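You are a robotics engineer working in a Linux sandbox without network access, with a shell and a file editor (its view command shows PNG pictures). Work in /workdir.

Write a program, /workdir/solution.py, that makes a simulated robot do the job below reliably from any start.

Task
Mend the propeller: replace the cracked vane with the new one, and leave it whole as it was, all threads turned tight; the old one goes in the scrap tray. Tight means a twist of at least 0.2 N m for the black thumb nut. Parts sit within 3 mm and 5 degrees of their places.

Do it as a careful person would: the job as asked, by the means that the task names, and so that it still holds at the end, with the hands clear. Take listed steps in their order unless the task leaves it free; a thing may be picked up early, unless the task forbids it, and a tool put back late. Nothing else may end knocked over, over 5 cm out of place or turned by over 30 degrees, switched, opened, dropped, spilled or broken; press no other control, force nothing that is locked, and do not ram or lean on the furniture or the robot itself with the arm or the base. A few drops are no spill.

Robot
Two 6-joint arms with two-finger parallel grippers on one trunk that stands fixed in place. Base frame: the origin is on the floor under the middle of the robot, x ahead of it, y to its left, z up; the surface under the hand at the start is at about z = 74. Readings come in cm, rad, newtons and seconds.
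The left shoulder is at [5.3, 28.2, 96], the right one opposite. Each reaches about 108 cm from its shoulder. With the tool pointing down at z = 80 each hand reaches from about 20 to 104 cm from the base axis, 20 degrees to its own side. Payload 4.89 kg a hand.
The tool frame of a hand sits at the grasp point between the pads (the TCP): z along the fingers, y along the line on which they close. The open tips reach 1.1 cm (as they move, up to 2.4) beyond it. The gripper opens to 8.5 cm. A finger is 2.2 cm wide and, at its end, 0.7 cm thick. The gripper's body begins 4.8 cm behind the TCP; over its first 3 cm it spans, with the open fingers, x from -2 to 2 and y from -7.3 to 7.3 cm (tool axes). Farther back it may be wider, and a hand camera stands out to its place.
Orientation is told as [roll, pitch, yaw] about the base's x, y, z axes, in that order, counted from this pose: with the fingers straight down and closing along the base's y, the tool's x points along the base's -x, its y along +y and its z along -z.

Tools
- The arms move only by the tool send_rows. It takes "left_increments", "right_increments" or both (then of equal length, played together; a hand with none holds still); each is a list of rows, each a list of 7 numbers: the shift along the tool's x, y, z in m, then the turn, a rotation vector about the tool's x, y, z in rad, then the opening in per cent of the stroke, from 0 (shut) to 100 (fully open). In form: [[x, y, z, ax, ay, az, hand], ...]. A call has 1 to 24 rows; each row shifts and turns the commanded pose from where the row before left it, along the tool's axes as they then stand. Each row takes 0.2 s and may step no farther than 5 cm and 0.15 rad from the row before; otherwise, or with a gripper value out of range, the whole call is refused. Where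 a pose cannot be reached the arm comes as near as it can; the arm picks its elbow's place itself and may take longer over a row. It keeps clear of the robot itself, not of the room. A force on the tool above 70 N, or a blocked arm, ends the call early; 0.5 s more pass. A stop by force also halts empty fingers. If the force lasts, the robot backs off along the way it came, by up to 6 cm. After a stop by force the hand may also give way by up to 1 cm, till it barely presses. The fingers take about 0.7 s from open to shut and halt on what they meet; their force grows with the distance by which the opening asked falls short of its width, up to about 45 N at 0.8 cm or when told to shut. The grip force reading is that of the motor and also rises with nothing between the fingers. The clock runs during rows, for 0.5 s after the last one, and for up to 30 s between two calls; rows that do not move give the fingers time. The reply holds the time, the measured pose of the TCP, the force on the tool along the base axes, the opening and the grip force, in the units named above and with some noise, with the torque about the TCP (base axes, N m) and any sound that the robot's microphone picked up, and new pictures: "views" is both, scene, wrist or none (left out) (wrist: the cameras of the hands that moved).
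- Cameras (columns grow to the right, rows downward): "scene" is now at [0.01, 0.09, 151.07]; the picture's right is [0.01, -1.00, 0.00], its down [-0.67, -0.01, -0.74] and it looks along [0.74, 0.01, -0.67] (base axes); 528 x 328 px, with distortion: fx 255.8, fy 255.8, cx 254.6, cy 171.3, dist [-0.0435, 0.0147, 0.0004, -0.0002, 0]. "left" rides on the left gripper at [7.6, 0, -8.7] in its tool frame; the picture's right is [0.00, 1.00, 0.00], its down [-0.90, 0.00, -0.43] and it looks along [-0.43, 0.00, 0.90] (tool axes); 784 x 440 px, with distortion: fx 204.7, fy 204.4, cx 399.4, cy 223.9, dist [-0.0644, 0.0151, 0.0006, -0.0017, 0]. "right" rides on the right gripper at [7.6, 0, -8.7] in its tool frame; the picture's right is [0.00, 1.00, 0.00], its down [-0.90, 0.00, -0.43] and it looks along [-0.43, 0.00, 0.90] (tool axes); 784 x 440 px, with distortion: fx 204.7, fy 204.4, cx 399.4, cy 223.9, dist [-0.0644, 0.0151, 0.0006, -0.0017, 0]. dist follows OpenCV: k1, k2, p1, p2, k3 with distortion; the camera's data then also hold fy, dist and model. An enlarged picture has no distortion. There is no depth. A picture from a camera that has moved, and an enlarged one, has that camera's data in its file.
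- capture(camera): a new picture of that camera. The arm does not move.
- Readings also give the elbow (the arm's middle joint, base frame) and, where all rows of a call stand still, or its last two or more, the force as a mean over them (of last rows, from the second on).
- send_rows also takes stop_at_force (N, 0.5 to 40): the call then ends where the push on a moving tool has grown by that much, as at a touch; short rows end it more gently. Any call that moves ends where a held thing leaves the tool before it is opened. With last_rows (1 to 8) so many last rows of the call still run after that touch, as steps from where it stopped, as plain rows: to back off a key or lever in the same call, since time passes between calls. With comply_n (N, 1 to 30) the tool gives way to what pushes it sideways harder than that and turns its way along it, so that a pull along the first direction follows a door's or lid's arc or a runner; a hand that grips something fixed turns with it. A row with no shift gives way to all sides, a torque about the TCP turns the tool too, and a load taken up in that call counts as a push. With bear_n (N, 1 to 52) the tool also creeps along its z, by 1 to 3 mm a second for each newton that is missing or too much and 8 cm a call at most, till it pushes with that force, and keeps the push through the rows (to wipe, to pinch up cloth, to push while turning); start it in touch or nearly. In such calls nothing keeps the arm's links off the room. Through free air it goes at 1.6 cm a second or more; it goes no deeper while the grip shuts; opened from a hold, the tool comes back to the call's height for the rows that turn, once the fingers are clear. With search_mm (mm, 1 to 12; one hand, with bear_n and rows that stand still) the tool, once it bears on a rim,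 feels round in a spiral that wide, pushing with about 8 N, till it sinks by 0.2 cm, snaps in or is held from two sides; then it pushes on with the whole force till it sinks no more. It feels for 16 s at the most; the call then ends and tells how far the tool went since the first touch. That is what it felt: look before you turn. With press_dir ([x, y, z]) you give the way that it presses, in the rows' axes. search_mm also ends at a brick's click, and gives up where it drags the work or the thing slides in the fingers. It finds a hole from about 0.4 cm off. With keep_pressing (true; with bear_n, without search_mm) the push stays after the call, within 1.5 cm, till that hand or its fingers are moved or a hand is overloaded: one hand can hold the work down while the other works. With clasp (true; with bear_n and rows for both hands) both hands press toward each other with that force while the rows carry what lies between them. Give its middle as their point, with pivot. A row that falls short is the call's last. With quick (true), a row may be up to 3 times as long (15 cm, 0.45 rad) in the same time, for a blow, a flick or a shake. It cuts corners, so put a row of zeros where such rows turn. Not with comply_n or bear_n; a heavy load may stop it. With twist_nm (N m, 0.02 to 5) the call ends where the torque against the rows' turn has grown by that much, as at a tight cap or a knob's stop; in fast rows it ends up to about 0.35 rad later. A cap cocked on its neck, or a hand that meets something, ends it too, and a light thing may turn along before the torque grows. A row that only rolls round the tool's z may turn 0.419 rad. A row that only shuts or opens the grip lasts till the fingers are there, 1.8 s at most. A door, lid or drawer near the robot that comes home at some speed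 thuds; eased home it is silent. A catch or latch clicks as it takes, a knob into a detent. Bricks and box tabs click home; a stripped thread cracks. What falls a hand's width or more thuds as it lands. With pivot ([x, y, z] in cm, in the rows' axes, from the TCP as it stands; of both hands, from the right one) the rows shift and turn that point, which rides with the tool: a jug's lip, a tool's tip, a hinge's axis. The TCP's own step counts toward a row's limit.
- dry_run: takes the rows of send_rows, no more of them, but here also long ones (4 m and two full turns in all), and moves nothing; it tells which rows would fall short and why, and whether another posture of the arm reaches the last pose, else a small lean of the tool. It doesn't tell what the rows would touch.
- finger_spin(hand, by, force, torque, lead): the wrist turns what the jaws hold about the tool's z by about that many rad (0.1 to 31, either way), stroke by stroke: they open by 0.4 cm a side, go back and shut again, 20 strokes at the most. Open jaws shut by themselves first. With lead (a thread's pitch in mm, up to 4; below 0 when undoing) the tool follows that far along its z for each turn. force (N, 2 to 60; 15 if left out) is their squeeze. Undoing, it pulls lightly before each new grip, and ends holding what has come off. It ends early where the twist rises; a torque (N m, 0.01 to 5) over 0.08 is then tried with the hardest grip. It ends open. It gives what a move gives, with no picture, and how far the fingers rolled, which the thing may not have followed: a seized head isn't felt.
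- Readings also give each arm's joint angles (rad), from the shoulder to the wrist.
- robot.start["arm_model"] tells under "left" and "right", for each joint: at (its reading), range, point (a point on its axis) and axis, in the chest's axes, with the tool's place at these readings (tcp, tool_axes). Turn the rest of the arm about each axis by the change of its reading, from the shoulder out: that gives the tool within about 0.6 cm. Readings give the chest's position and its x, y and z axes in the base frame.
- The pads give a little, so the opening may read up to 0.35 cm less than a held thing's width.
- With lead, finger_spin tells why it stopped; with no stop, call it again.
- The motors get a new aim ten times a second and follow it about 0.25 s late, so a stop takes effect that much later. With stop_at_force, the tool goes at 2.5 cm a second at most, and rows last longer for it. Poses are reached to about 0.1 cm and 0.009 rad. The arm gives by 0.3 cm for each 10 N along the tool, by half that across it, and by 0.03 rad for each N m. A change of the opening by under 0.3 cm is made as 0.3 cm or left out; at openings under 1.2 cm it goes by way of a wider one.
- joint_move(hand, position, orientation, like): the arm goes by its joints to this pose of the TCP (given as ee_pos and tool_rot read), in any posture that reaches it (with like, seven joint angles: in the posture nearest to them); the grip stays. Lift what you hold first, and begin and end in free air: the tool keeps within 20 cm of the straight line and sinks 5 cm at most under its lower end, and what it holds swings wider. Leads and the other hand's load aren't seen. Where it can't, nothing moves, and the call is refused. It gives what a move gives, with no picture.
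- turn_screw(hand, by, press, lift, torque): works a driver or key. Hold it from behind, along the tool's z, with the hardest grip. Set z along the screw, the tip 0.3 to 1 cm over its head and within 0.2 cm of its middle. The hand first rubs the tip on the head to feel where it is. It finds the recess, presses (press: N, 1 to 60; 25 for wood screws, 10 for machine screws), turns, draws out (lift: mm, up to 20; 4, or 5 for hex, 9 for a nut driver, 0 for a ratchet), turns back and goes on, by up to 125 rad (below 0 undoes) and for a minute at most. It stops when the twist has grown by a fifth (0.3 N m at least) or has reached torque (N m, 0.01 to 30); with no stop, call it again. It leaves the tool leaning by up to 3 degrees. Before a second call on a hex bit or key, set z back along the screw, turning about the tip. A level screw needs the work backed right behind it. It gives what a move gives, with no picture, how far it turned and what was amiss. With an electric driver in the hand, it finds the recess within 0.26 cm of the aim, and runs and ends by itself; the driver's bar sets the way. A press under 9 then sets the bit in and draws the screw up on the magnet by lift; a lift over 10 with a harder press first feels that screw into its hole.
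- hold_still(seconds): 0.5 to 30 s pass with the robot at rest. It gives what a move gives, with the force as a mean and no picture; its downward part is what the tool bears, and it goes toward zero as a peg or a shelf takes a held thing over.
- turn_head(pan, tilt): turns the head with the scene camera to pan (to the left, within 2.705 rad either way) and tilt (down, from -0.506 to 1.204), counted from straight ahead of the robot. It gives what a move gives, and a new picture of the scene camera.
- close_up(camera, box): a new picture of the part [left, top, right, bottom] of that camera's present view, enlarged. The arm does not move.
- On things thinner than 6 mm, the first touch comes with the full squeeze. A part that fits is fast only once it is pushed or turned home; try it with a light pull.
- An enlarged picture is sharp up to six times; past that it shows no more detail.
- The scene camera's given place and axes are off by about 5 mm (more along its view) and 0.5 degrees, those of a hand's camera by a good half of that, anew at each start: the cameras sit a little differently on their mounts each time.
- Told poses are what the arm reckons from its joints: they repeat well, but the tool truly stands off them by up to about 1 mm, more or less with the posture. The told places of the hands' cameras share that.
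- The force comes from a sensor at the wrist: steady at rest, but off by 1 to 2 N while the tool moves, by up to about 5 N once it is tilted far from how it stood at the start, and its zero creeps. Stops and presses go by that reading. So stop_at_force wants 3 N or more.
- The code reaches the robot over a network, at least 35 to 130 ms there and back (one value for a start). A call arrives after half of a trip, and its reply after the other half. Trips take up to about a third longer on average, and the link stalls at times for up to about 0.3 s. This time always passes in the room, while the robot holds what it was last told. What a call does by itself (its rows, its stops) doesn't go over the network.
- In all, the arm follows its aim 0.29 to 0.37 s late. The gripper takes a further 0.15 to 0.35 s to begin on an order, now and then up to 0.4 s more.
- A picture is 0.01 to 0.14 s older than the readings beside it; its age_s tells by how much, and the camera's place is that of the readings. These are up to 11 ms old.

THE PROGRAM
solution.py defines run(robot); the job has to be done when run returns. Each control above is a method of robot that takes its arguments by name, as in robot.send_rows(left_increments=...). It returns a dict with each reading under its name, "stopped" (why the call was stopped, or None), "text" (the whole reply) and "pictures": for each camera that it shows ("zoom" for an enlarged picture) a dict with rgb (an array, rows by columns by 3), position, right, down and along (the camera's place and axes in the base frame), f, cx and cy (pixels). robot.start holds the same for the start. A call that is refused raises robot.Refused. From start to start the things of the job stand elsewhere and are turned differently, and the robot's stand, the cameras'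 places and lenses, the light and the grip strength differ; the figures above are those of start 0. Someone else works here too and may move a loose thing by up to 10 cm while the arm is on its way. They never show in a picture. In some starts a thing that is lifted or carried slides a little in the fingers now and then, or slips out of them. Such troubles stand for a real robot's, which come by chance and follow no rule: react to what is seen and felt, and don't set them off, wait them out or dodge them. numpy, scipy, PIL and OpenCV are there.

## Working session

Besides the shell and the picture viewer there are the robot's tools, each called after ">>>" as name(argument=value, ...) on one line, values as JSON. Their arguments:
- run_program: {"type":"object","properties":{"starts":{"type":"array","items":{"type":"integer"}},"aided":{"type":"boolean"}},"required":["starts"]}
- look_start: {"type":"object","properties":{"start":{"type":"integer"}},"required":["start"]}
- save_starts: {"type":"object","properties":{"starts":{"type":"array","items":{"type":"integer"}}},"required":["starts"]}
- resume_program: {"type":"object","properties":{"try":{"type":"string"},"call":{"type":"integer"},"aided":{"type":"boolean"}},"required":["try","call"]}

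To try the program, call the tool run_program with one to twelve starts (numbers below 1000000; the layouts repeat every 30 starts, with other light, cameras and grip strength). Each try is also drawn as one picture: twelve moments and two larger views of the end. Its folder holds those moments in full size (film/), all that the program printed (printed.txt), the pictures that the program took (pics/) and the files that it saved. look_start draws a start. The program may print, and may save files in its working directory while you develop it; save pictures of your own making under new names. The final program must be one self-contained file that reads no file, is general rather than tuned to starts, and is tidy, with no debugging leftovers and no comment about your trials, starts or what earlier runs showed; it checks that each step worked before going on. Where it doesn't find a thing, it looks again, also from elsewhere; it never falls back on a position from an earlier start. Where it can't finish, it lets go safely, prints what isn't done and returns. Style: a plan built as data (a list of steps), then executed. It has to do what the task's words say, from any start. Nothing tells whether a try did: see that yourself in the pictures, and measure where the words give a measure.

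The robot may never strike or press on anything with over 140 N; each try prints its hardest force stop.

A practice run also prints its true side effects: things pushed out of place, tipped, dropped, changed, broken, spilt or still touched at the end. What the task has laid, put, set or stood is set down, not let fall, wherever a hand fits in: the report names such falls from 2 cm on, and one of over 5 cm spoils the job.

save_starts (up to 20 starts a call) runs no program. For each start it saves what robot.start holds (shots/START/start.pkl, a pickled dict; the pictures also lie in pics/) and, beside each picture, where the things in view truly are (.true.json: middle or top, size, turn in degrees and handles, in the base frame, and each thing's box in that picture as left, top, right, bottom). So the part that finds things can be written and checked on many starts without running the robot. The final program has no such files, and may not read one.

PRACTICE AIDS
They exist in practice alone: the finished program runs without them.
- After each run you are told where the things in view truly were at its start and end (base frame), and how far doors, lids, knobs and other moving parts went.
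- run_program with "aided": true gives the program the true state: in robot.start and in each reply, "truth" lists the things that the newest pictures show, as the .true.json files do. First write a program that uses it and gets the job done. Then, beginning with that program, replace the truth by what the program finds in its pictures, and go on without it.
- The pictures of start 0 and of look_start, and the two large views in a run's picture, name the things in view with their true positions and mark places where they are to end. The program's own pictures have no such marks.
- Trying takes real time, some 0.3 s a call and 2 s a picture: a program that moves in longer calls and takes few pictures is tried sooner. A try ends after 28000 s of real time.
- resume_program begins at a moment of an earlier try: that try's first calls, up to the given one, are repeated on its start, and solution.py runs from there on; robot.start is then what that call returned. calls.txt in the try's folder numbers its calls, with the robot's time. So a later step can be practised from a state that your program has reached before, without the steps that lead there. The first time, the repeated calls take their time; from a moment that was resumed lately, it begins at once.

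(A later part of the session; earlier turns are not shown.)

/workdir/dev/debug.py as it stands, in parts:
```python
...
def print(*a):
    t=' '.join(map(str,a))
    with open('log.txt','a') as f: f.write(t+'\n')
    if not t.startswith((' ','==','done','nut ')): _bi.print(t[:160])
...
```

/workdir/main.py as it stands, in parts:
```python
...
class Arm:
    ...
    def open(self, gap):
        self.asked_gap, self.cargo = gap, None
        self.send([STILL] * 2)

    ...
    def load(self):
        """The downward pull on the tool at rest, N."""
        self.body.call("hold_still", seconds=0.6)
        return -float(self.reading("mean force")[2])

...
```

>>> run_program(starts=[120,121,122,123,124,125,126,127,128,129,130,131])

```text
start 120: the program ran to its end; ended at 927 s after 458 calls; force stops 0; side effects: none; picture: runs/031_start120/film.png
truly, at the start (base frame, cm): propeller hub middle [85.8, -5.6, 76.3], turned -124.0 degrees; vane middle [80.8, -12.9, 75.5], turned -124.0 degrees; vane middle [89.6, -13.5, 75.5], turned -64.0 degrees; vane middle [94.5, -6.2, 75.5], turned -4.0 degrees; vane middle [90.7, 1.7, 75.5], turned 56.0 degrees; vane middle [81.9, 2.3, 75.5], turned 116.0 degrees; vane middle [81.3, -35.5, 75.4], turned 0.0 degrees; clamp plate middle [85.8, -5.6, 77.2], turned -124.0 degrees; black thumb nut middle [85.5, -9.4, 78.0], turned -124.0 degrees; black thumb nut middle [89.2, -3.9, 78.0], turned -124.0 degrees; black thumb nut middle [82.6, -3.4, 78.0], turned -124.0 degrees; cracked vane middle [77.0, -4.9, 75.5], turned 176.0 degrees; scrap tray top [84.4, 40.5, 74.4], turned -113.0 degrees
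truly, at the end (base frame, cm): propeller hub middle [83.6, -6.2, 76.3], turned -130.0 degrees; vane middle [77.9, -12.9, 75.5], turned -130.0 degrees; vane middle [86.5, -14.4, 75.5], turned -70.0 degrees; vane middle [92.2, -7.7, 75.5], turned -10.0 degrees; vane middle [89.3, 0.6, 75.5], turned 50.0 degrees; vane middle [80.4, 2.0, 75.5], turned 112.0 degrees; vane middle [74.9, -4.6, 75.5], turned 170.0 degrees; clamp plate middle [83.5, -6.1, 77.2], turned -130.0 degrees; black thumb nut middle [87.1, -4.9, 78.0], turned -27.0 degrees; black thumb nut middle [80.6, -3.7, 78.0], turned -12.0 degrees; black thumb nut middle [82.9, -9.9, 78.0], turned -30.0 degrees; cracked vane middle [84.1, 41.3, 75.1], turned -24.0 degrees; scrap tray top [84.4, 40.5, 74.4], turned -113.0 degrees; scrap tray middle [84.4, 40.5, 75.7], turned -113.0 degrees
done: find the propeller, the new vane and the tray
done: find the cracked vane
done: check the helping hand's camera
done: check the working hand's camera
done: bring the nuts within reach
done: take off nut 1
done: take off nut 2
done: take off nut 3
done: release the propeller
done: take off the clamp plate
done: put the cracked vane in the scrap tray
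done: fit the new vane
done: put the clamp plate back
done: put nut 1 on its stud
done: run nut 1 down
done: put nut 2 on its stud
done: run nut 2 down
done: put nut 3 on its stud
done: run nut 3 down
done: bring the propeller back to its place
nut 1 took 0.41 N m
done: tighten nut 1
nut 2 took 0.33 N m
done: tighten nut 2
nut 3 took 0.39 N m
done: tighten nut 3
nut 1 took 0.52 N m
done: check that nut 1 is still tight
nut 2 took 0.35 N m
done: check that nut 2 is still tight
nut 3 took 0.49 N m
done: check that nut 3 is still tight
done: release the propeller
done: look the propeller over
done: take the hands clear

start 121: the program ran to its end; ended at 922 s after 455 calls; force stops 0; side effects: none; picture: runs/031_start121/film.png
truly, at the start (base frame, cm): propeller hub middle [83.2, -10.7, 76.3], turned -29.0 degrees; vane middle [90.9, -15.0, 75.5], turned -29.0 degrees; vane middle [90.8, -6.2, 75.5], turned 31.0 degrees; vane middle [83.1, -1.9, 75.5], turned 91.0 degrees; vane middle [75.5, -6.4, 75.5], turned 151.0 degrees; vane middle [75.6, -15.2, 75.5], turned -149.0 degrees; vane middle [86.3, -45.5, 75.4], turned 0.0 degrees; clamp plate middle [83.2, -10.8, 77.2], turned -29.0 degrees; black thumb nut middle [87.0, -10.7, 78.0], turned -29.0 degrees; black thumb nut middle [81.3, -7.5, 78.0], turned -29.0 degrees; black thumb nut middle [81.4, -14.1, 78.0], turned -29.0 degrees; cracked vane middle [83.3, -19.5, 75.5], turned -89.0 degrees; scrap tray top [80.1, 26.8, 74.4], turned -61.0 degrees; scrap tray middle [80.1, 26.8, 75.7], turned -61.0 degrees
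truly, at the end (base frame, cm): propeller hub middle [83.8, -10.6, 76.3], turned -34.0 degrees; vane middle [91.0, -15.7, 75.5], turned -36.0 degrees; vane middle [91.9, -6.9, 75.5], turned 24.0 degrees; vane middle [84.7, -1.8, 75.5], turned 84.0 degrees; vane middle [76.5, -5.8, 75.5], turned 148.0 degrees; vane middle [75.8, -14.3, 75.5], turned -156.0 degrees; vane middle [83.0, -19.4, 75.5], turned -96.0 degrees; clamp plate middle [83.8, -10.6, 77.2], turned -33.0 degrees; black thumb nut middle [87.6, -10.9, 78.0], turned 70.0 degrees; black thumb nut middle [82.2, -7.2, 78.0], turned 84.0 degrees; black thumb nut middle [81.7, -13.7, 78.0], turned 70.0 degrees; cracked vane middle [80.3, 27.4, 75.1], turned -150.0 degrees; scrap tray top [80.1, 26.8, 74.4], turned -61.0 degrees; scrap tray middle [80.1, 26.8, 75.7], turned -61.0 degrees
done: find the propeller, the new vane and the tray
done: find the cracked vane
done: check the helping hand's camera
done: check the working hand's camera
done: bring the nuts within reach
done: take off nut 1
done: take off nut 2
done: take off nut 3
done: release the propeller
done: take off the clamp plate
done: put the cracked vane in the scrap tray
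done: fit the new vane
done: put the clamp plate back
done: put nut 1 on its stud
done: run nut 1 down
done: put nut 2 on its stud
done: run nut 2 down
done: put nut 3 on its stud
done: run nut 3 down
done: bring the propeller back to its place
nut 1 took 0.42 N m
done: tighten nut 1
nut 2 took 0.35 N m
done: tighten nut 2
nut 3 took 0.44 N m
done: tighten nut 3
nut 1 took 0.44 N m
done: check that nut 1 is still tight
nut 2 took 0.36 N m
done: check that nut 2 is still tight
nut 3 took 0.43 N m
done: check that nut 3 is still tight
done: release the propeller
done: look the propeller over
done: take the hands clear

start 122: the program ran to its end; ended at 938 s after 464 calls; force stops 0; side effects: none; picture: runs/031_start122/film.png
truly, at the start (base frame, cm): propeller hub middle [84.2, 13.2, 76.3], turned -114.0 degrees; vane middle [80.6, 5.2, 75.5], turned -114.0 degrees; vane middle [89.3, 6.1, 75.5], turned -54.0 degrees; vane middle [92.9, 14.1, 75.5], turned 6.0 degrees; vane middle [87.8, 21.2, 75.5], turned 66.0 degrees; vane middle [79.0, 20.3, 75.5], turned 126.0 degrees; vane middle [81.3, -35.5, 75.4], turned 0.0 degrees; clamp plate middle [84.1, 13.2, 77.2], turned -114.0 degrees; black thumb nut middle [84.5, 9.4, 78.0], turned -114.0 degrees; black thumb nut middle [87.2, 15.4, 78.0], turned -114.0 degrees; black thumb nut middle [80.7, 14.8, 78.0], turned -114.0 degrees; cracked vane middle [75.4, 12.3, 75.5], turned -174.0 degrees; scrap tray top [83.6, 39.8, 74.4], turned -105.0 degrees; scrap tray middle [83.6, 39.8, 75.7], turned -105.0 degrees
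truly, at the end (base frame, cm): propeller hub middle [85.3, 13.0, 76.3], turned -119.0 degrees; vane middle [81.1, 5.3, 75.5], turned -117.0 degrees; vane middle [89.8, 5.4, 75.5], turned -59.0 degrees; vane middle [94.1, 13.1, 75.5], turned 0.0 degrees; vane middle [89.7, 20.7, 75.5], turned 60.0 degrees; vane middle [80.7, 20.6, 75.5], turned 121.0 degrees; vane middle [76.4, 12.8, 75.5], turned -178.0 degrees; clamp plate middle [85.2, 13.1, 77.2], turned -120.0 degrees; black thumb nut middle [82.0, 14.9, 78.0], turned -8.0 degrees; black thumb nut middle [88.6, 15.0, 78.0], turned -13.0 degrees; black thumb nut middle [85.3, 9.2, 78.0], turned -15.0 degrees; cracked vane middle [83.3, 40.2, 75.1], turned -14.0 degrees; scrap tray top [83.6, 39.8, 74.4], turned -105.0 degrees; scrap tray middle [83.6, 39.8, 75.7], turned -105.0 degrees
done: find the propeller, the new vane and the tray
done: find the cracked vane
done: check the helping hand's camera
done: check the working hand's camera
done: bring the nuts within reach
done: take off nut 1
done: take off nut 2
done: take off nut 3
done: release the propeller
done: take off the clamp plate
done: put the cracked vane in the scrap tray
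done: fit the new vane
done: put the clamp plate back
done: put nut 1 on its stud
done: run nut 1 down
done: put nut 2 on its stud
done: run nut 2 down
done: put nut 3 on its stud
done: run nut 3 down
done: bring the propeller back to its place
nut 1 took 0.43 N m
done: tighten nut 1
nut 2 took 0.40 N m
done: tighten nut 2
nut 3 took 0.36 N m
done: tighten nut 3
nut 1 took 0.43 N m
done: check that nut 1 is still tight
nut 2 took 0.47 N m
done: check that nut 2 is still tight
nut 3 took 0.36 N m
done: check that nut 3 is still tight
done: release the propeller
done: look the propeller over
done: take the hands clear

start 123: the program ran to its end; ended at 897 s after 448 calls; force stops 0; side effects: none; picture: runs/031_start123/film.png
truly, at the start (base frame, cm): propeller hub middle [81.6, -2.0, 76.3], turned -96.0 degrees; vane middle [80.8, -10.8, 75.5], turned -96.0 degrees; vane middle [88.8, -7.2, 75.5], turned -36.0 degrees; vane middle [89.7, 1.6, 75.5], turned 24.0 degrees; vane middle [82.5, 6.7, 75.5], turned 84.0 degrees; vane middle [74.5, 3.1, 75.5], turned 144.0 degrees; vane middle [81.3, -30.5, 75.4], turned 0.0 degrees; clamp plate middle [81.6, -2.0, 77.2], turned -96.0 degrees; black thumb nut middle [83.2, -5.5, 78.0], turned -96.0 degrees; black thumb nut middle [83.9, 1.0, 78.0], turned -96.0 degrees; black thumb nut middle [77.9, -1.7, 78.0], turned -96.0 degrees; cracked vane middle [73.6, -5.7, 75.5], turned -156.0 degrees; scrap tray top [85.0, 32.5, 74.4], turned -119.0 degrees; scrap tray middle [85.0, 32.5, 75.7], turned -119.0 degrees
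truly, at the end (base frame, cm): propeller hub middle [80.4, -2.3, 76.3], turned -102.0 degrees; vane middle [78.6, -10.8, 75.5], turned -102.0 degrees; vane middle [87.0, -8.0, 75.5], turned -41.0 degrees; vane middle [88.8, 0.5, 75.5], turned 18.0 degrees; vane middle [82.3, 6.4, 75.5], turned 78.0 degrees; vane middle [73.8, 3.5, 75.5], turned 140.0 degrees; vane middle [72.0, -4.9, 75.5], turned -162.0 degrees; clamp plate middle [80.4, -2.2, 77.2], turned -102.0 degrees; black thumb nut middle [83.0, 0.6, 78.0], turned 17.0 degrees; black thumb nut middle [81.6, -5.9, 78.0], turned -2.0 degrees; black thumb nut middle [76.7, -1.5, 78.0], turned 17.0 degrees; cracked vane middle [85.1, 33.4, 75.1], turned -30.0 degrees; scrap tray top [85.0, 32.6, 74.4], turned -119.0 degrees; scrap tray middle [85.0, 32.6, 75.7], turned -119.0 degrees
done: find the propeller, the new vane and the tray
done: find the cracked vane
done: check the helping hand's camera
done: check the working hand's camera
done: bring the nuts within reach
done: take off nut 1
done: take off nut 2
done: take off nut 3
done: release the propeller
done: take off the clamp plate
done: put the cracked vane in the scrap tray
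done: fit the new vane
done: put the clamp plate back
done: put nut 1 on its stud
done: run nut 1 down
done: put nut 2 on its stud
done: run nut 2 down
done: put nut 3 on its stud
done: run nut 3 down
done: bring the propeller back to its place
nut 1 took 0.35 N m
done: tighten nut 1
nut 2 took 0.40 N m
done: tighten nut 2
nut 3 took 0.44 N m
done: tighten nut 3
nut 1 took 0.40 N m
done: check that nut 1 is still tight
nut 2 took 0.38 N m
done: check that nut 2 is still tight
nut 3 took 0.38 N m
done: check that nut 3 is still tight
done: release the propeller
done: look the propeller over
done: take the hands clear

start 124: the program ran to its end; ended at 981 s after 470 calls; force stops 0; side effects: none; picture: runs/031_start124/film.png
truly, at the start (base frame, cm): propeller hub middle [79.8, -3.5, 76.3], turned -42.0 degrees; vane middle [86.4, -9.4, 75.5], turned -42.0 degrees; vane middle [88.2, -0.8, 75.5], turned 18.0 degrees; vane middle [81.6, 5.1, 75.5], turned 78.0 degrees; vane middle [73.3, 2.4, 75.5], turned 138.0 degrees; vane middle [71.5, -6.2, 75.5], turned -162.0 degrees; vane middle [81.3, -35.5, 75.4], turned 0.0 degrees; clamp plate middle [79.8, -3.5, 77.2], turned -42.0 degrees; black thumb nut middle [83.5, -4.3, 78.0], turned -42.0 degrees; black thumb nut middle [78.6, 0.1, 78.0], turned -42.0 degrees; black thumb nut middle [77.3, -6.3, 78.0], turned -42.0 degrees; cracked vane middle [78.0, -12.1, 75.5], turned -102.0 degrees; scrap tray top [80.1, 26.3, 74.4], turned -55.0 degrees; scrap tray middle [80.1, 26.3, 75.7], turned -55.0 degrees
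truly, at the end (base frame, cm): propeller hub middle [79.8, -3.5, 76.3], turned -49.0 degrees; vane middle [85.5, -10.2, 75.5], turned -50.0 degrees; vane middle [88.5, -1.9, 75.5], turned 10.0 degrees; vane middle [82.9, 4.9, 75.5], turned 69.0 degrees; vane middle [73.9, 3.1, 75.5], turned 133.0 degrees; vane middle [71.1, -5.1, 75.5], turned -170.0 degrees; vane middle [76.8, -11.7, 75.5], turned -111.0 degrees; clamp plate middle [79.8, -3.4, 77.2], turned -49.0 degrees; black thumb nut middle [79.1, 0.3, 78.0], turned 67.0 degrees; black thumb nut middle [76.9, -6.0, 78.0], turned 61.0 degrees; black thumb nut middle [83.4, -4.7, 78.0], turned 60.0 degrees; cracked vane middle [79.8, 22.5, 75.1], turned -150.0 degrees; scrap tray top [80.1, 26.3, 74.4], turned -55.0 degrees; scrap tray middle [80.1, 26.3, 75.7], turned -55.0 degrees
done: find the propeller, the new vane and the tray
done: find the cracked vane
done: check the helping hand's camera
done: check the working hand's camera
done: bring the nuts within reach
done: take off nut 1
done: take off nut 2
done: take off nut 3
done: release the propeller
done: take off the clamp plate
put the cracked vane in the scrap tray: the cracked vane slipped out of the fingers
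done: put the cracked vane in the scrap tray
done: fit the new vane
done: put the clamp plate back
done: put nut 1 on its stud
done: run nut 1 down
done: put nut 2 on its stud
done: run nut 2 down
done: put nut 3 on its stud
done: run nut 3 down
done: bring the propeller back to its place
nut 1 took 0.34 N m
done: tighten nut 1
nut 2 took 0.33 N m
done: tighten nut 2
nut 3 took 0.39 N m
done: tighten nut 3
nut 1 took 0.41 N m
done: check that nut 1 is still tight
nut 2 took 0.41 N m
done: check that nut 2 is still tight
nut 3 took 0.43 N m
done: check that nut 3 is still tight
done: release the propeller
done: look the propeller over
done: take the hands clear

start 125: the program ran to its end; ended at 990 s after 474 calls; force stops 0; side effects: none; picture: runs/031_start125/film.png
truly, at the start (base frame, cm): propeller hub middle [85.5, -12.2, 76.3], turned -119.0 degrees; vane middle [81.1, -19.9, 75.5], turned -119.0 degrees; vane middle [89.9, -19.8, 75.5], turned -60.0 degrees; vane middle [94.3, -12.1, 75.5], turned 1.0 degrees; vane middle [89.8, -4.6, 75.5], turned 61.0 degrees; vane middle [81.0, -4.6, 75.5], turned 121.0 degrees; vane middle [86.3, -45.5, 75.4], turned 0.0 degrees; clamp plate middle [85.4, -12.2, 77.2], turned -119.0 degrees; black thumb nut middle [85.5, -16.0, 78.0], turned -119.0 degrees; black thumb nut middle [88.7, -10.3, 78.0], turned -119.0 degrees; black thumb nut middle [82.2, -10.4, 78.0], turned -119.0 degrees; cracked vane middle [76.7, -12.3, 75.5], turned -179.0 degrees; scrap tray top [81.3, 20.4, 74.4], turned -83.0 degrees; scrap tray middle [81.3, 20.4, 75.7], turned -83.0 degrees
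truly, at the end (base frame, cm): propeller hub middle [85.2, -11.7, 76.3], turned -125.0 degrees; vane middle [80.1, -18.9, 75.5], turned -125.0 degrees; vane middle [88.8, -19.7, 75.5], turned -65.0 degrees; vane middle [93.9, -12.6, 75.5], turned -5.0 degrees; vane middle [90.3, -4.6, 75.5], turned 54.0 degrees; vane middle [81.3, -3.8, 75.5], turned 117.0 degrees; vane middle [76.4, -10.9, 75.5], turned 175.0 degrees; clamp plate middle [85.2, -11.7, 77.2], turned -125.0 degrees; black thumb nut middle [88.6, -10.1, 78.0], turned -15.0 degrees; black thumb nut middle [82.1, -9.5, 78.0], turned -7.0 degrees; black thumb nut middle [84.8, -15.5, 78.0], turned -18.0 degrees; cracked vane middle [81.7, 21.0, 75.1], turned -149.0 degrees; scrap tray top [81.3, 20.4, 74.4], turned -83.0 degrees
done: find the propeller, the new vane and the tray
done: find the cracked vane
done: check the helping hand's camera
done: check the working hand's camera
done: bring the nuts within reach
done: take off nut 1
take off nut 2: the thumb nut slipped out of the fingers
done: take off nut 2
done: take off nut 3
done: release the propeller
done: take off the clamp plate
done: put the cracked vane in the scrap tray
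done: fit the new vane
done: put the clamp plate back
done: put nut 1 on its stud
done: run nut 1 down
done: put nut 2 on its stud
done: run nut 2 down
done: put nut 3 on its stud
done: run nut 3 down
done: bring the propeller back to its place
nut 1 took 0.35 N m
done: tighten nut 1
nut 2 took 0.33 N m
done: tighten nut 2
nut 3 took 0.37 N m
done: tighten nut 3
nut 1 took 0.45 N m
done: check that nut 1 is still tight
nut 2 took 0.38 N m
done: check that nut 2 is still tight
nut 3 took 0.42 N m
done: check that nut 3 is still tight
done: release the propeller
done: look the propeller over
done: take the hands clear

start 126: the program ran to its end; ended at 1058 s after 520 calls; force stops 0; side effects: none; picture: runs/031_start126/film.png
truly, at the start (base frame, cm): propeller hub middle [78.0, -14.6, 76.3], turned -68.0 degrees; vane middle [81.3, -22.8, 75.5], turned -68.0 degrees; vane middle [86.7, -15.9, 75.5], turned -8.0 degrees; vane middle [83.5, -7.7, 75.5], turned 52.0 degrees; vane middle [74.8, -6.4, 75.5], turned 112.0 degrees; vane middle [69.3, -13.4, 75.5], turned 172.0 degrees; vane middle [81.3, -50.5, 75.4], turned 0.0 degrees; clamp plate middle [78.0, -14.6, 77.2], turned -68.0 degrees; black thumb nut middle [81.0, -17.0, 78.0], turned -68.0 degrees; black thumb nut middle [78.6, -10.9, 78.0], turned -68.0 degrees; black thumb nut middle [74.5, -16.0, 78.0], turned -68.0 degrees; cracked vane middle [72.6, -21.5, 75.5], turned -128.0 degrees; scrap tray top [88.2, 24.1, 74.4], turned -81.0 degrees; scrap tray middle [88.2, 24.1, 75.7], turned -81.0 degrees
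truly, at the end (base frame, cm): propeller hub middle [77.0, -14.9, 76.3], turned -81.0 degrees; vane middle [78.2, -23.6, 75.5], turned -82.0 degrees; vane middle [85.2, -18.1, 75.5], turned -22.0 degrees; vane middle [83.9, -9.4, 75.5], turned 38.0 degrees; vane middle [75.4, -6.2, 75.5], turned 101.0 degrees; vane middle [68.8, -11.6, 75.5], turned 158.0 degrees; vane middle [70.0, -20.4, 75.5], turned -142.0 degrees; clamp plate middle [76.9, -14.9, 77.2], turned -80.0 degrees; black thumb nut middle [78.3, -11.3, 78.0], turned 38.0 degrees; black thumb nut middle [73.2, -15.5, 78.0], turned 20.0 degrees; black thumb nut middle [79.4, -17.8, 78.0], turned 26.0 degrees; cracked vane middle [87.6, 24.4, 75.1], turned 11.0 degrees; scrap tray top [88.2, 24.1, 74.4], turned -81.0 degrees
done: find the propeller, the new vane and the tray
done: find the cracked vane
done: check the helping hand's camera
done: check the working hand's camera
done: bring the nuts within reach
done: take off nut 1
done: take off nut 2
done: take off nut 3
done: release the propeller
done: take off the clamp plate
put the cracked vane in the scrap tray: the cracked vane slipped out of the fingers
done: put the cracked vane in the scrap tray
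done: fit the new vane
done: put the clamp plate back
done: put nut 1 on its stud
done: run nut 1 down
done: put nut 2 on its stud
done: run nut 2 down
done: put nut 3 on its stud
done: run nut 3 down
done: bring the propeller back to its place
nut 1 took 0.35 N m
done: tighten nut 1
nut 2 took 0.37 N m
done: tighten nut 2
nut 3 took 0.34 N m
done: tighten nut 3
nut 1 took 0.42 N m
done: check that nut 1 is still tight
nut 2 took 0.39 N m
done: check that nut 2 is still tight
nut 3 took 0.42 N m
done: check that nut 3 is still tight
done: release the propeller
done: look the propeller over
done: take the hands clear

start 127: the program ran to its end; ended at 905 s after 452 calls; force stops 0; side effects: none; picture: runs/031_start127/film.png
truly, at the start (base frame, cm): propeller hub middle [83.3, -5.4, 76.3], turned -115.0 degrees; vane middle [79.6, -13.4, 75.5], turned -115.0 degrees; vane middle [88.3, -12.6, 75.5], turned -55.0 degrees; vane middle [92.1, -4.7, 75.5], turned 5.0 degrees; vane middle [87.1, 2.6, 75.5], turned 65.0 degrees; vane middle [78.3, 1.8, 75.5], turned 125.0 degrees; vane middle [81.3, -40.5, 75.4], turned 0.0 degrees; clamp plate middle [83.3, -5.4, 77.2], turned -115.0 degrees; black thumb nut middle [83.6, -9.2, 78.0], turned -115.0 degrees; black thumb nut middle [86.5, -3.2, 78.0], turned -115.0 degrees; black thumb nut middle [79.9, -3.8, 78.0], turned -115.0 degrees; cracked vane middle [74.6, -6.1, 75.5], turned -175.0 degrees; scrap tray top [84.3, 34.1, 74.4], turned -56.0 degrees; scrap tray middle [84.3, 34.1, 75.7], turned -56.0 degrees
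truly, at the end (base frame, cm): propeller hub middle [81.9, -5.0, 76.3], turned -126.0 degrees; vane middle [76.8, -12.1, 75.5], turned -126.0 degrees; vane middle [85.6, -13.0, 75.5], turned -65.0 degrees; vane middle [90.7, -5.9, 75.5], turned -5.0 degrees; vane middle [87.1, 2.1, 75.5], turned 54.0 degrees; vane middle [78.1, 2.9, 75.5], turned 116.0 degrees; vane middle [73.1, -4.1, 75.5], turned 174.0 degrees; clamp plate middle [81.9, -4.9, 77.2], turned -126.0 degrees; black thumb nut middle [81.5, -8.8, 78.0], turned -13.0 degrees; black thumb nut middle [85.4, -3.4, 78.0], turned -20.0 degrees; black thumb nut middle [78.8, -2.8, 78.0], turned -9.0 degrees; cracked vane middle [84.9, 34.0, 75.1], turned -144.0 degrees; scrap tray top [84.3, 34.1, 74.4], turned -56.0 degrees; scrap tray middle [84.3, 34.1, 75.7], turned -56.0 degrees
done: find the propeller, the new vane and the tray
done: find the cracked vane
done: check the helping hand's camera
done: check the working hand's camera
done: bring the nuts within reach
done: take off nut 1
done: take off nut 2
done: take off nut 3
done: release the propeller
done: take off the clamp plate
done: put the cracked vane in the scrap tray
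done: fit the new vane
done: put the clamp plate back
done: put nut 1 on its stud
done: run nut 1 down
done: put nut 2 on its stud
done: run nut 2 down
done: put nut 3 on its stud
done: run nut 3 down
done: bring the propeller back to its place
nut 1 took 0.40 N m
done: tighten nut 1
nut 2 took 0.38 N m
done: tighten nut 2
nut 3 took 0.42 N m
done: tighten nut 3
nut 1 took 0.39 N m
done: check that nut 1 is still tight
nut 2 took 0.38 N m
done: check that nut 2 is still tight
nut 3 took 0.40 N m
done: check that nut 3 is still tight
done: release the propeller
done: look the propeller over
done: take the hands clear

start 128: the program ran to its end; ended at 1003 s after 475 calls; force stops 0; side effects: none; picture: runs/031_start128/film.png
truly, at the start (base frame, cm): propeller hub middle [88.5, -28.1, 76.3], turned -34.0 degrees; vane middle [95.8, -32.9, 75.5], turned -33.0 degrees; vane middle [96.3, -24.2, 75.5], turned 26.0 degrees; vane middle [89.0, -19.3, 75.5], turned 87.0 degrees; vane middle [81.1, -23.2, 75.5], turned 146.0 degrees; vane middle [80.6, -32.0, 75.5], turned -154.0 degrees; vane middle [86.3, -50.5, 75.4], turned 0.0 degrees; clamp plate middle [88.5, -28.1, 77.2], turned -34.0 degrees; black thumb nut middle [92.3, -28.3, 78.0], turned -34.0 degrees; black thumb nut middle [86.8, -24.7, 78.0], turned -34.0 degrees; black thumb nut middle [86.4, -31.3, 78.0], turned -34.0 degrees; cracked vane middle [87.9, -36.9, 75.5], turned -94.0 degrees; scrap tray top [88.4, 18.4, 74.4], turned -113.0 degrees
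truly, at the end (base frame, cm): propeller hub middle [88.2, -28.2, 76.3], turned -37.0 degrees; vane middle [95.2, -33.5, 75.5], turned -37.0 degrees; vane middle [96.4, -24.8, 75.5], turned 23.0 degrees; vane middle [89.4, -19.4, 75.5], turned 82.0 degrees; vane middle [81.1, -23.1, 75.5], turned 145.0 degrees; vane middle [80.0, -31.7, 75.5], turned -157.0 degrees; vane middle [87.1, -37.0, 75.5], turned -98.0 degrees; clamp plate middle [88.3, -28.2, 77.2], turned -37.0 degrees; black thumb nut middle [86.0, -31.2, 78.0], turned 62.0 degrees; black thumb nut middle [86.7, -24.7, 78.0], turned 72.0 degrees; black thumb nut middle [92.0, -28.6, 78.0], turned 71.0 degrees; cracked vane middle [89.0, 18.6, 75.1], turned 160.0 degrees; scrap tray top [88.4, 18.4, 74.4], turned -113.0 degrees
done: find the propeller, the new vane and the tray
done: find the cracked vane
done: check the helping hand's camera
done: check the working hand's camera
done: bring the nuts within reach
done: take off nut 1
done: take off nut 2
done: take off nut 3
done: release the propeller
done: take off the clamp plate
done: put the cracked vane in the scrap tray
done: fit the new vane
done: put the clamp plate back
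done: put nut 1 on its stud
done: run nut 1 down
done: put nut 2 on its stud
done: run nut 2 down
done: put nut 3 on its stud
done: run nut 3 down
done: bring the propeller back to its place
nut 1 took 0.37 N m
done: tighten nut 1
nut 2 took 0.40 N m
done: tighten nut 2
nut 3 took 0.36 N m
done: tighten nut 3
nut 1 took 0.38 N m
done: check that nut 1 is still tight
nut 2 took 0.39 N m
done: check that nut 2 is still tight
nut 3 took 0.39 N m
done: check that nut 3 is still tight
done: release the propeller
done: look the propeller over
done: take the hands clear

start 129: the program ran to its end; ended at 973 s after 490 calls; force stops 0; side effects: none; picture: runs/031_start129/film.png
truly, at the start (base frame, cm): propeller hub middle [77.3, 0.0, 76.3], turned -84.0 degrees; vane middle [78.2, -8.7, 75.5], turned -84.0 degrees; vane middle [85.3, -3.5, 75.5], turned -24.0 degrees; vane middle [84.4, 5.2, 75.5], turned 36.0 degrees; vane middle [76.3, 8.8, 75.5], turned 96.0 degrees; vane middle [69.2, 3.6, 75.5], turned 156.0 degrees; vane middle [81.3, -35.5, 75.4], turned 0.0 degrees; clamp plate middle [77.3, 0.0, 77.2], turned -84.0 degrees; black thumb nut middle [79.5, -3.0, 78.0], turned -84.0 degrees; black thumb nut middle [78.8, 3.5, 78.0], turned -84.0 degrees; black thumb nut middle [73.5, -0.4, 78.0], turned -84.0 degrees; cracked vane middle [70.2, -5.2, 75.5], turned -144.0 degrees; scrap tray top [80.3, 31.4, 74.4], turned -101.0 degrees; scrap tray middle [80.3, 31.4, 75.7], turned -101.0 degrees
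truly, at the end (base frame, cm): propeller hub middle [77.0, 0.4, 76.3], turned -86.0 degrees; vane middle [77.5, -8.4, 75.5], turned -86.0 degrees; vane middle [84.9, -3.4, 75.5], turned -25.0 degrees; vane middle [84.3, 5.2, 75.5], turned 34.0 degrees; vane middle [76.4, 9.2, 75.5], turned 94.0 degrees; vane middle [69.0, 4.0, 75.5], turned 156.0 degrees; vane middle [69.6, -4.5, 75.5], turned -146.0 degrees; clamp plate middle [76.9, 0.4, 77.2], turned -85.0 degrees; black thumb nut middle [79.1, -2.8, 78.0], turned 72.0 degrees; black thumb nut middle [78.6, 3.8, 78.0], turned 15.0 degrees; black thumb nut middle [73.2, 0.1, 78.0], turned 26.0 degrees; cracked vane middle [79.9, 32.0, 75.1], turned -9.0 degrees; scrap tray top [80.3, 31.4, 74.4], turned -101.0 degrees; scrap tray middle [80.3, 31.4, 75.7], turned -101.0 degrees
done: find the propeller, the new vane and the tray
done: find the cracked vane
done: check the helping hand's camera
done: check the working hand's camera
done: bring the nuts within reach
done: take off nut 1
done: take off nut 2
take off nut 3: the thumb nut slipped out of the fingers
done: take off nut 3
done: release the propeller
done: take off the clamp plate
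done: put the cracked vane in the scrap tray
done: fit the new vane
done: put the clamp plate back
done: put nut 1 on its stud
done: run nut 1 down
done: put nut 2 on its stud
done: run nut 2 down
done: put nut 3 on its stud
done: run nut 3 down
done: bring the propeller back to its place
nut 1 took 0.43 N m
done: tighten nut 1
nut 2 took 0.40 N m
done: tighten nut 2
nut 3 took 0.34 N m
done: tighten nut 3
nut 1 took 0.48 N m
done: check that nut 1 is still tight
nut 2 took 0.40 N m
done: check that nut 2 is still tight
nut 3 took 0.46 N m
done: check that nut 3 is still tight
done: release the propeller
done: look the propeller over
done: take the hands clear

start 130: the program ran to its end; ended at 944 s after 458 calls; force stops 0; side effects: none; picture: runs/031_start130/film.png
truly, at the start (base frame, cm): propeller hub middle [84.9, -5.8, 76.3], turned -97.0 degrees; vane middle [83.7, -14.6, 75.5], turned -97.0 degrees; vane middle [91.9, -11.2, 75.5], turned -37.0 degrees; vane middle [93.0, -2.5, 75.5], turned 23.0 degrees; vane middle [86.0, 2.9, 75.5], turned 83.0 degrees; vane middle [77.9, -0.5, 75.5], turned 143.0 degrees; vane middle [86.3, -30.5, 75.4], turned 0.0 degrees; clamp plate middle [84.9, -5.8, 77.2], turned -97.0 degrees; black thumb nut middle [86.3, -9.4, 78.0], turned -97.0 degrees; black thumb nut middle [87.2, -2.8, 78.0], turned -97.0 degrees; black thumb nut middle [81.1, -5.4, 78.0], turned -97.0 degrees; cracked vane middle [76.7, -9.2, 75.5], turned -157.0 degrees; scrap tray top [83.0, 25.4, 74.4], turned -63.0 degrees; scrap tray middle [83.0, 25.4, 75.7], turned -63.0 degrees
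truly, at the end (base frame, cm): propeller hub middle [83.6, -6.5, 76.3], turned -104.0 degrees; vane middle [81.5, -15.0, 75.5], turned -104.0 degrees; vane middle [90.0, -12.6, 75.5], turned -43.0 degrees; vane middle [92.1, -4.1, 75.5], turned 16.0 degrees; vane middle [85.8, 2.0, 75.5], turned 76.0 degrees; vane middle [77.1, -0.6, 75.5], turned 139.0 degrees; vane middle [75.1, -9.0, 75.5], turned -163.0 degrees; clamp plate middle [83.5, -6.5, 77.2], turned -104.0 degrees; black thumb nut middle [84.7, -10.2, 78.0], turned 0.0 degrees; black thumb nut middle [86.2, -3.8, 78.0], turned -3.0 degrees; black thumb nut middle [79.9, -5.6, 78.0], turned 13.0 degrees; cracked vane middle [83.7, 25.1, 75.1], turned -153.0 degrees; scrap tray top [83.0, 25.4, 74.4], turned -63.0 degrees; scrap tray middle [83.0, 25.4, 75.7], turned -63.0 degrees
done: find the propeller, the new vane and the tray
done: find the cracked vane
done: check the helping hand's camera
done: check the working hand's camera
done: bring the nuts within reach
done: take off nut 1
done: take off nut 2
done: take off nut 3
done: release the propeller
done: take off the clamp plate
done: put the cracked vane in the scrap tray
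done: fit the new vane
done: put the clamp plate back
done: put nut 1 on its stud
done: run nut 1 down
done: put nut 2 on its stud
done: run nut 2 down
done: put nut 3 on its stud
done: run nut 3 down
done: bring the propeller back to its place
nut 1 took 0.36 N m
done: tighten nut 1
nut 2 took 0.35 N m
done: tighten nut 2
nut 3 took 0.43 N m
done: tighten nut 3
nut 1 took 0.44 N m
done: check that nut 1 is still tight
nut 2 took 0.35 N m
done: check that nut 2 is still tight
nut 3 took 0.46 N m
done: check that nut 3 is still tight
done: release the propeller
done: look the propeller over
done: take the hands clear

start 131: the program ran to its end; ended at 949 s after 465 calls; force stops 0; side effects: none; picture: runs/031_start131/film.png
truly, at the start (base frame, cm): propeller hub middle [78.5, 5.7, 76.3], turned -47.0 degrees; vane middle [84.5, -0.8, 75.5], turned -47.0 degrees; vane middle [87.1, 7.6, 75.5], turned 12.0 degrees; vane middle [81.2, 14.1, 75.5], turned 73.0 degrees; vane middle [72.6, 12.2, 75.5], turned 132.0 degrees; vane middle [69.9, 3.8, 75.5], turned -167.0 degrees; vane middle [81.3, -40.5, 75.4], turned 0.0 degrees; clamp plate middle [78.5, 5.7, 77.2], turned -47.0 degrees; black thumb nut middle [82.2, 4.6, 78.0], turned -47.0 degrees; black thumb nut middle [77.7, 9.4, 78.0], turned -47.0 degrees; black thumb nut middle [75.7, 3.1, 78.0], turned -47.0 degrees; cracked vane middle [75.9, -2.7, 75.5], turned -107.0 degrees; scrap tray top [83.8, 33.9, 74.4], turned -92.0 degrees; scrap tray middle [83.8, 33.9, 75.7], turned -92.0 degrees
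truly, at the end (base frame, cm): propeller hub middle [77.5, 5.5, 76.3], turned -57.0 degrees; vane middle [82.2, -1.9, 75.5], turned -57.0 degrees; vane middle [86.3, 5.9, 75.5], turned 2.0 degrees; vane middle [81.6, 13.3, 75.5], turned 62.0 degrees; vane middle [72.8, 13.0, 75.5], turned 123.0 degrees; vane middle [68.7, 4.9, 75.5], turned -175.0 degrees; vane middle [73.4, -2.3, 75.5], turned -118.0 degrees; clamp plate middle [77.5, 5.6, 77.2], turned -57.0 degrees; black thumb nut middle [80.9, 3.8, 78.0], turned 44.0 degrees; black thumb nut middle [77.3, 9.3, 78.0], turned 48.0 degrees; black thumb nut middle [74.3, 3.5, 78.0], turned 69.0 degrees; cracked vane middle [83.3, 34.4, 75.1], turned 1.0 degrees; scrap tray top [83.8, 33.9, 74.4], turned -92.0 degrees; scrap tray middle [83.8, 33.9, 75.7], turned -92.0 degrees
done: find the propeller, the new vane and the tray
done: find the cracked vane
done: check the helping hand's camera
done: check the working hand's camera
done: bring the nuts within reach
done: take off nut 1
done: take off nut 2
done: take off nut 3
done: release the propeller
done: take off the clamp plate
done: put the cracked vane in the scrap tray
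done: fit the new vane
done: put the clamp plate back
done: put nut 1 on its stud
done: run nut 1 down
done: put nut 2 on its stud
done: run nut 2 down
done: put nut 3 on its stud
done: run nut 3 down
done: bring the propeller back to its place
nut 1 took 0.47 N m
done: tighten nut 1
nut 2 took 0.38 N m
done: tighten nut 2
nut 3 took 0.39 N m
done: tighten nut 3
nut 1 took 0.40 N m
done: check that nut 1 is still tight
nut 2 took 0.51 N m
done: check that nut 2 is still tight
nut 3 took 0.43 N m
done: check that nut 3 is still tight
done: release the propeller
done: look the propeller over
done: take the hands clear
```

```bash
cd /workdir && ls runs/031_start121 runs/031_start121/film | head -40; tail -3 runs/031_start121/calls.txt | cut -c1-200; ls shots/0/pics; python -c "
import json,glob
f=glob.glob('shots/0/pics/*right*.true.json')+glob.glob('shots/0/pics/*scene*.true.json')
print(json.dumps(json.load(open(f[-1])))[:1500])"
```

```text
runs/031_start121:
calls.txt
film
film.png
pics
printed.txt
solution.py

runs/031_start121/film:
00_0s.png
01_44s.png
02_71s.png
03_116s.png
04_172s.png
05_221s.png
06_313s.png
07_389s.png
08_532s.png
09_733s.png
10_813s.png
11_922s.png
453 919.1 s close_up
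454 919.2 s close_up
455 922.5 s send_rows
000_left.json
000_left.png
000_left.true.json
000_right.json
000_right.png
000_right.true.json
000_scene.json
000_scene.png
000_scene.true.json
{"time_s": 0.0, "things": [{"name": "propeller hub", "centre": [85.8, -5.6, 76.3], "size": [10.4, 10.4, 4.6], "yaw": -124.0, "tilt": 0, "foot_top_z": [74.0, 78.6], "box": [257, 170, 278, 180]}, {"name": "vane", "centre": [80.8, -12.9, 75.5], "size": [12.4, 5.7, 2.6], "yaw": -124.0, "tilt": 0, "foot_top_z": [74.2, 76.8], "box": [278, 171, 301, 189]}, {"name": "vane", "centre": [89.6, -13.5, 75.5], "size": [12.4, 5.7, 2.6], "yaw": -64.0, "tilt": 0, "foot_top_z": [74.2, 76.8], "box": [279, 156, 299, 170]}, {"name": "vane", "centre": [94.5, -6.2, 75.5], "size": [12.4, 5.7, 2.6], "yaw": -4.0, "tilt": 0, "foot_top_z": [74.2, 76.8], "box": [264, 149, 276, 161]}, {"name": "vane", "centre": [90.7, 1.7, 75.5], "size": [12.4, 5.7, 2.6], "yaw": 56.0, "tilt": 0, "foot_top_z": [74.2, 76.8], "box": [239, 156, 259, 167]}, {"name": "vane", "centre": [81.9, 2.3, 75.5], "size": [12.4, 5.7, 2.6], "yaw": 116.0, "tilt": 0, "foot_top_z": [74.2, 76.8], "box": [236, 171, 259, 182]}, {"name": "vane", "centre": [81.3, -35.5, 75.4], "size": [12.4, 5.7, 2.6], "yaw": 0.0, "tilt": 5, "foot_top_z": [73.5, 77.2], "box": [328, 168, 343, 187]}, {"name": "clamp plate", "centre": [85.8, -5.6, 77.2], "size": [10.4, 10.4, 1.9], "yaw": -124.0, "tilt": 0, "foot_top_z": [76.3, 78.2], "box": [257, 160, 280, 177]}, {"name": "black thumb nut", "centre": [85.5, -9.4, 78.0], "size": [2.4, 2.4, 2.3], "yaw": -124.0, "tilt": 0, "foot_top_z": [76.9, 79.2], "box": [275, 163, 281, 170]}, {"name": "black thumb nut", "centre": [8
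```

View /workdir/runs/031_start121/film.png

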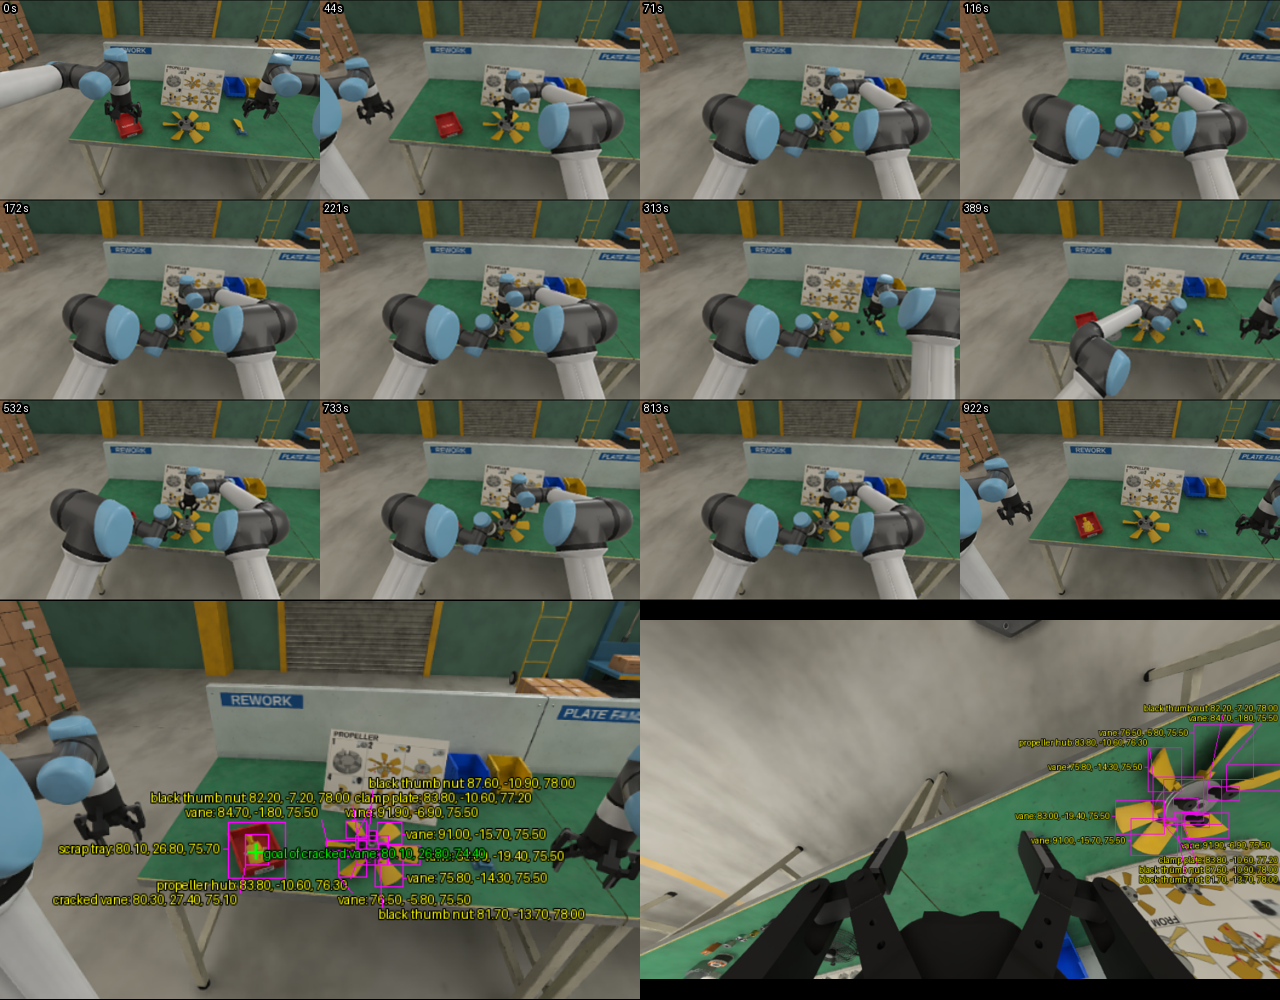

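```bash
cd /workdir && cat > dev/offs.py <<'E'
import numpy as np,sys
def show(s,hub,vanes):
    hx,hy,hyaw=hub; out=[]
    for x,y,yaw in vanes:
        r=np.hypot(x-hx,y-hy); a=np.degrees(np.arctan2(y-hy,x-hx))
        da=(a-hyaw+30)%60-30; dy=(yaw-hyaw+30)%60-30
        out.append('r%+.2f t%+.2f y%+d'%(r-8.8,np.radians(da)*r,dy))
    print(s,' | '.join(out))
D={
120:((83.6,-6.2,-130),[(77.9,-12.9,-130),(86.5,-14.4,-70),(92.2,-7.7,-10),(89.3,.6,50),(80.4,2.0,112),(74.9,-4.6,170)]),
121:((83.8,-10.6,-34),[(91.0,-15.7,-36),(91.9,-6.9,24),(84.7,-1.8,84),(76.5,-5.8,148),(75.8,-14.3,-156),(83.0,-19.4,-96)]),
122:((85.3,13.0,-119),[(81.1,5.3,-117),(89.8,5.4,-59),(94.1,13.1,0),(89.7,20.7,60),(80.7,20.6,121),(76.4,12.8,-178)]),
123:((80.4,-2.3,-102),[(78.6,-10.8,-102),(87.0,-8.0,-41),(88.8,.5,18),(82.3,6.4,78),(73.8,3.5,140),(72.0,-4.9,-162)]),
124:((79.8,-3.5,-49),[(85.5,-10.2,-50),(88.5,-1.9,10),(82.9,4.9,69),(73.9,3.1,133),(71.1,-5.1,-170),(76.8,-11.7,-111)]),
125:((85.2,-11.7,-125),[(80.1,-18.9,-125),(88.8,-19.7,-65),(93.9,-12.6,-5),(90.3,-4.6,54),(81.3,-3.8,117),(76.4,-10.9,175)]),
126:((77.0,-14.9,-81),[(78.2,-23.6,-82),(85.2,-18.1,-22),(83.9,-9.4,38),(75.4,-6.2,101),(68.8,-11.6,158),(70.0,-20.4,-142)]),
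127:((81.9,-5.0,-126),[(76.8,-12.1,-126),(85.6,-13.0,-65),(90.7,-5.9,-5),(87.1,2.1,54),(78.1,2.9,116),(73.1,-4.1,174)]),
128:((88.2,-28.2,-37),[(95.2,-33.5,-37),(96.4,-24.8,23),(89.4,-19.4,82),(81.1,-23.1,145),(80.0,-31.7,-157),(87.1,-37.0,-98)]),
129:((77.0,.4,-86),[(77.5,-8.4,-86),(84.9,-3.4,-25),(84.3,5.2,34),(76.4,9.2,94),(69.0,4.0,156),(69.6,-4.5,-146)]),
130:((83.6,-6.5,-104),[(81.5,-15.0,-104),(90.0,-12.6,-43),(92.1,-4.1,16),(85.8,2.0,76),(77.1,-.6,139),(75.1,-9.0,-163)]),
131:((77.5,5.5,-57),[(82.2,-1.9,-57),(86.3,5.9,2),(81.6,13.3,62),(72.8,13.0,123),(68.7,4.9,-175),(73.4,-2.3,-118)]),
's120':((85.8,-5.6,-124),[(80.8,-12.9,-124),(89.6,-13.5,-64),(94.5,-6.2,-4),(90.7,1.7,56),(81.9,2.3,116),(77.0,-4.9,176)]),
's121':((83.2,-10.7,-29),[(90.9,-15.0,-29),(90.8,-6.2,31),(83.1,-1.9,91),(75.5,-6.4,151),(75.6,-15.2,-149),(83.3,-19.5,-89)]),
's124':((79.8,-3.5,-42),[(86.4,-9.4,-42),(88.2,-.8,18),(81.6,5.1,78),(73.3,2.4,138),(71.5,-6.2,-162),(78.0,-12.1,-102)]),
}
if __name__=='__main__':
    for s,(h,v) in D.items(): show(s,h,v)
E
python dev/offs.py
```

```text
120 r-0.00 t-0.06 y+0 | r-0.10 t-0.08 y+0 | r-0.07 t+0.02 y+0 | r+0.07 t+0.00 y+0 | r+0.00 t+0.20 y+2 | r+0.05 t-0.06 y+0
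121 r+0.02 t-0.20 y-2 | r+0.11 t-0.23 y-2 | r+0.05 t-0.28 y-2 | r-0.06 t+0.10 y+2 | r+0.01 t-0.18 y-2 | r+0.04 t-0.18 y-2
122 r-0.03 t+0.06 y+2 | r+0.03 t-0.06 y+0 | r+0.00 t-0.05 y-1 | r+0.07 t-0.12 y-1 | r+0.08 t+0.03 y+0 | r+0.10 t+0.04 y+1
123 r-0.11 t+0.01 y+0 | r-0.08 t+0.18 y+1 | r+0.05 t+0.07 y+0 | r+0.11 t-0.05 y+0 | r-0.01 t+0.11 y+2 | r-0.01 t-0.12 y+0
124 r-0.00 t-0.09 y-1 | r+0.05 t-0.09 y-1 | r+0.15 t-0.20 y-2 | r+0.05 t+0.12 y+2 | r+0.05 t-0.09 y-1 | r-0.07 t-0.17 y-2
125 r+0.02 t-0.05 y+0 | r-0.03 t-0.12 y+0 | r-0.05 t-0.14 y+0 | r-0.06 t-0.11 y-1 | r+0.01 t+0.20 y+2 | r+0.04 t-0.03 y+0
126 r-0.02 t-0.18 y-1 | r+0.00 t-0.05 y-1 | r+0.02 t-0.07 y-1 | r+0.05 t+0.22 y+2 | r+0.04 t-0.14 y-1 | r+0.10 t-0.13 y-1
127 r-0.06 t+0.05 y+0 | r+0.01 t+0.13 y+1 | r+0.05 t+0.02 y+1 | r+0.00 t-0.03 y+0 | r-0.03 t+0.26 y+2 | r+0.05 t+0.02 y+0
128 r-0.02 t-0.02 y+0 | r+0.08 t-0.07 y+0 | r+0.08 t-0.12 y-1 | r-0.06 t+0.20 y+2 | r+0.12 t+0.02 y+0 | r+0.07 t-0.02 y-1
129 r+0.01 t-0.12 y+0 | r-0.03 t+0.05 y+1 | r-0.06 t-0.10 y+0 | r+0.02 t-0.02 y+0 | r-0.03 t+0.27 y+2 | r+0.08 t-0.08 y+0
130 r-0.04 t+0.02 y+0 | r+0.04 t+0.06 y+1 | r+0.03 t-0.04 y+0 | r-0.02 t-0.08 y+0 | r-0.02 t+0.27 y+3 | r+0.06 t+0.06 y+1
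131 r-0.03 t-0.09 y+0 | r+0.01 t-0.06 y-1 | r+0.01 t-0.11 y-1 | r+0.05 t-0.14 y+0 | r+0.02 t+0.14 y+2 | r+0.01 t-0.11 y-1
s120 r+0.05 t-0.06 y+0 | r-0.03 t-0.05 y+0 | r-0.08 t+0.01 y+0 | r-0.01 t+0.02 y+0 | r+0.01 t+0.04 y+0 | r+0.03 t-0.08 y+0
s121 r+0.02 t-0.03 y+0 | r+0.03 t-0.06 y+0 | r+0.00 t-0.05 y+0 | r+0.02 t-0.03 y+0 | r+0.03 t-0.06 y+0 | r+0.00 t-0.05 y+0
s124 r+0.05 t+0.03 y+0 | r+0.02 t-0.03 y+0 | r-0.01 t+0.03 y+0 | r-0.02 t-0.04 y+0 | r-0.07 t+0.00 y+0 | r-0.01 t+0.03 y+0
```

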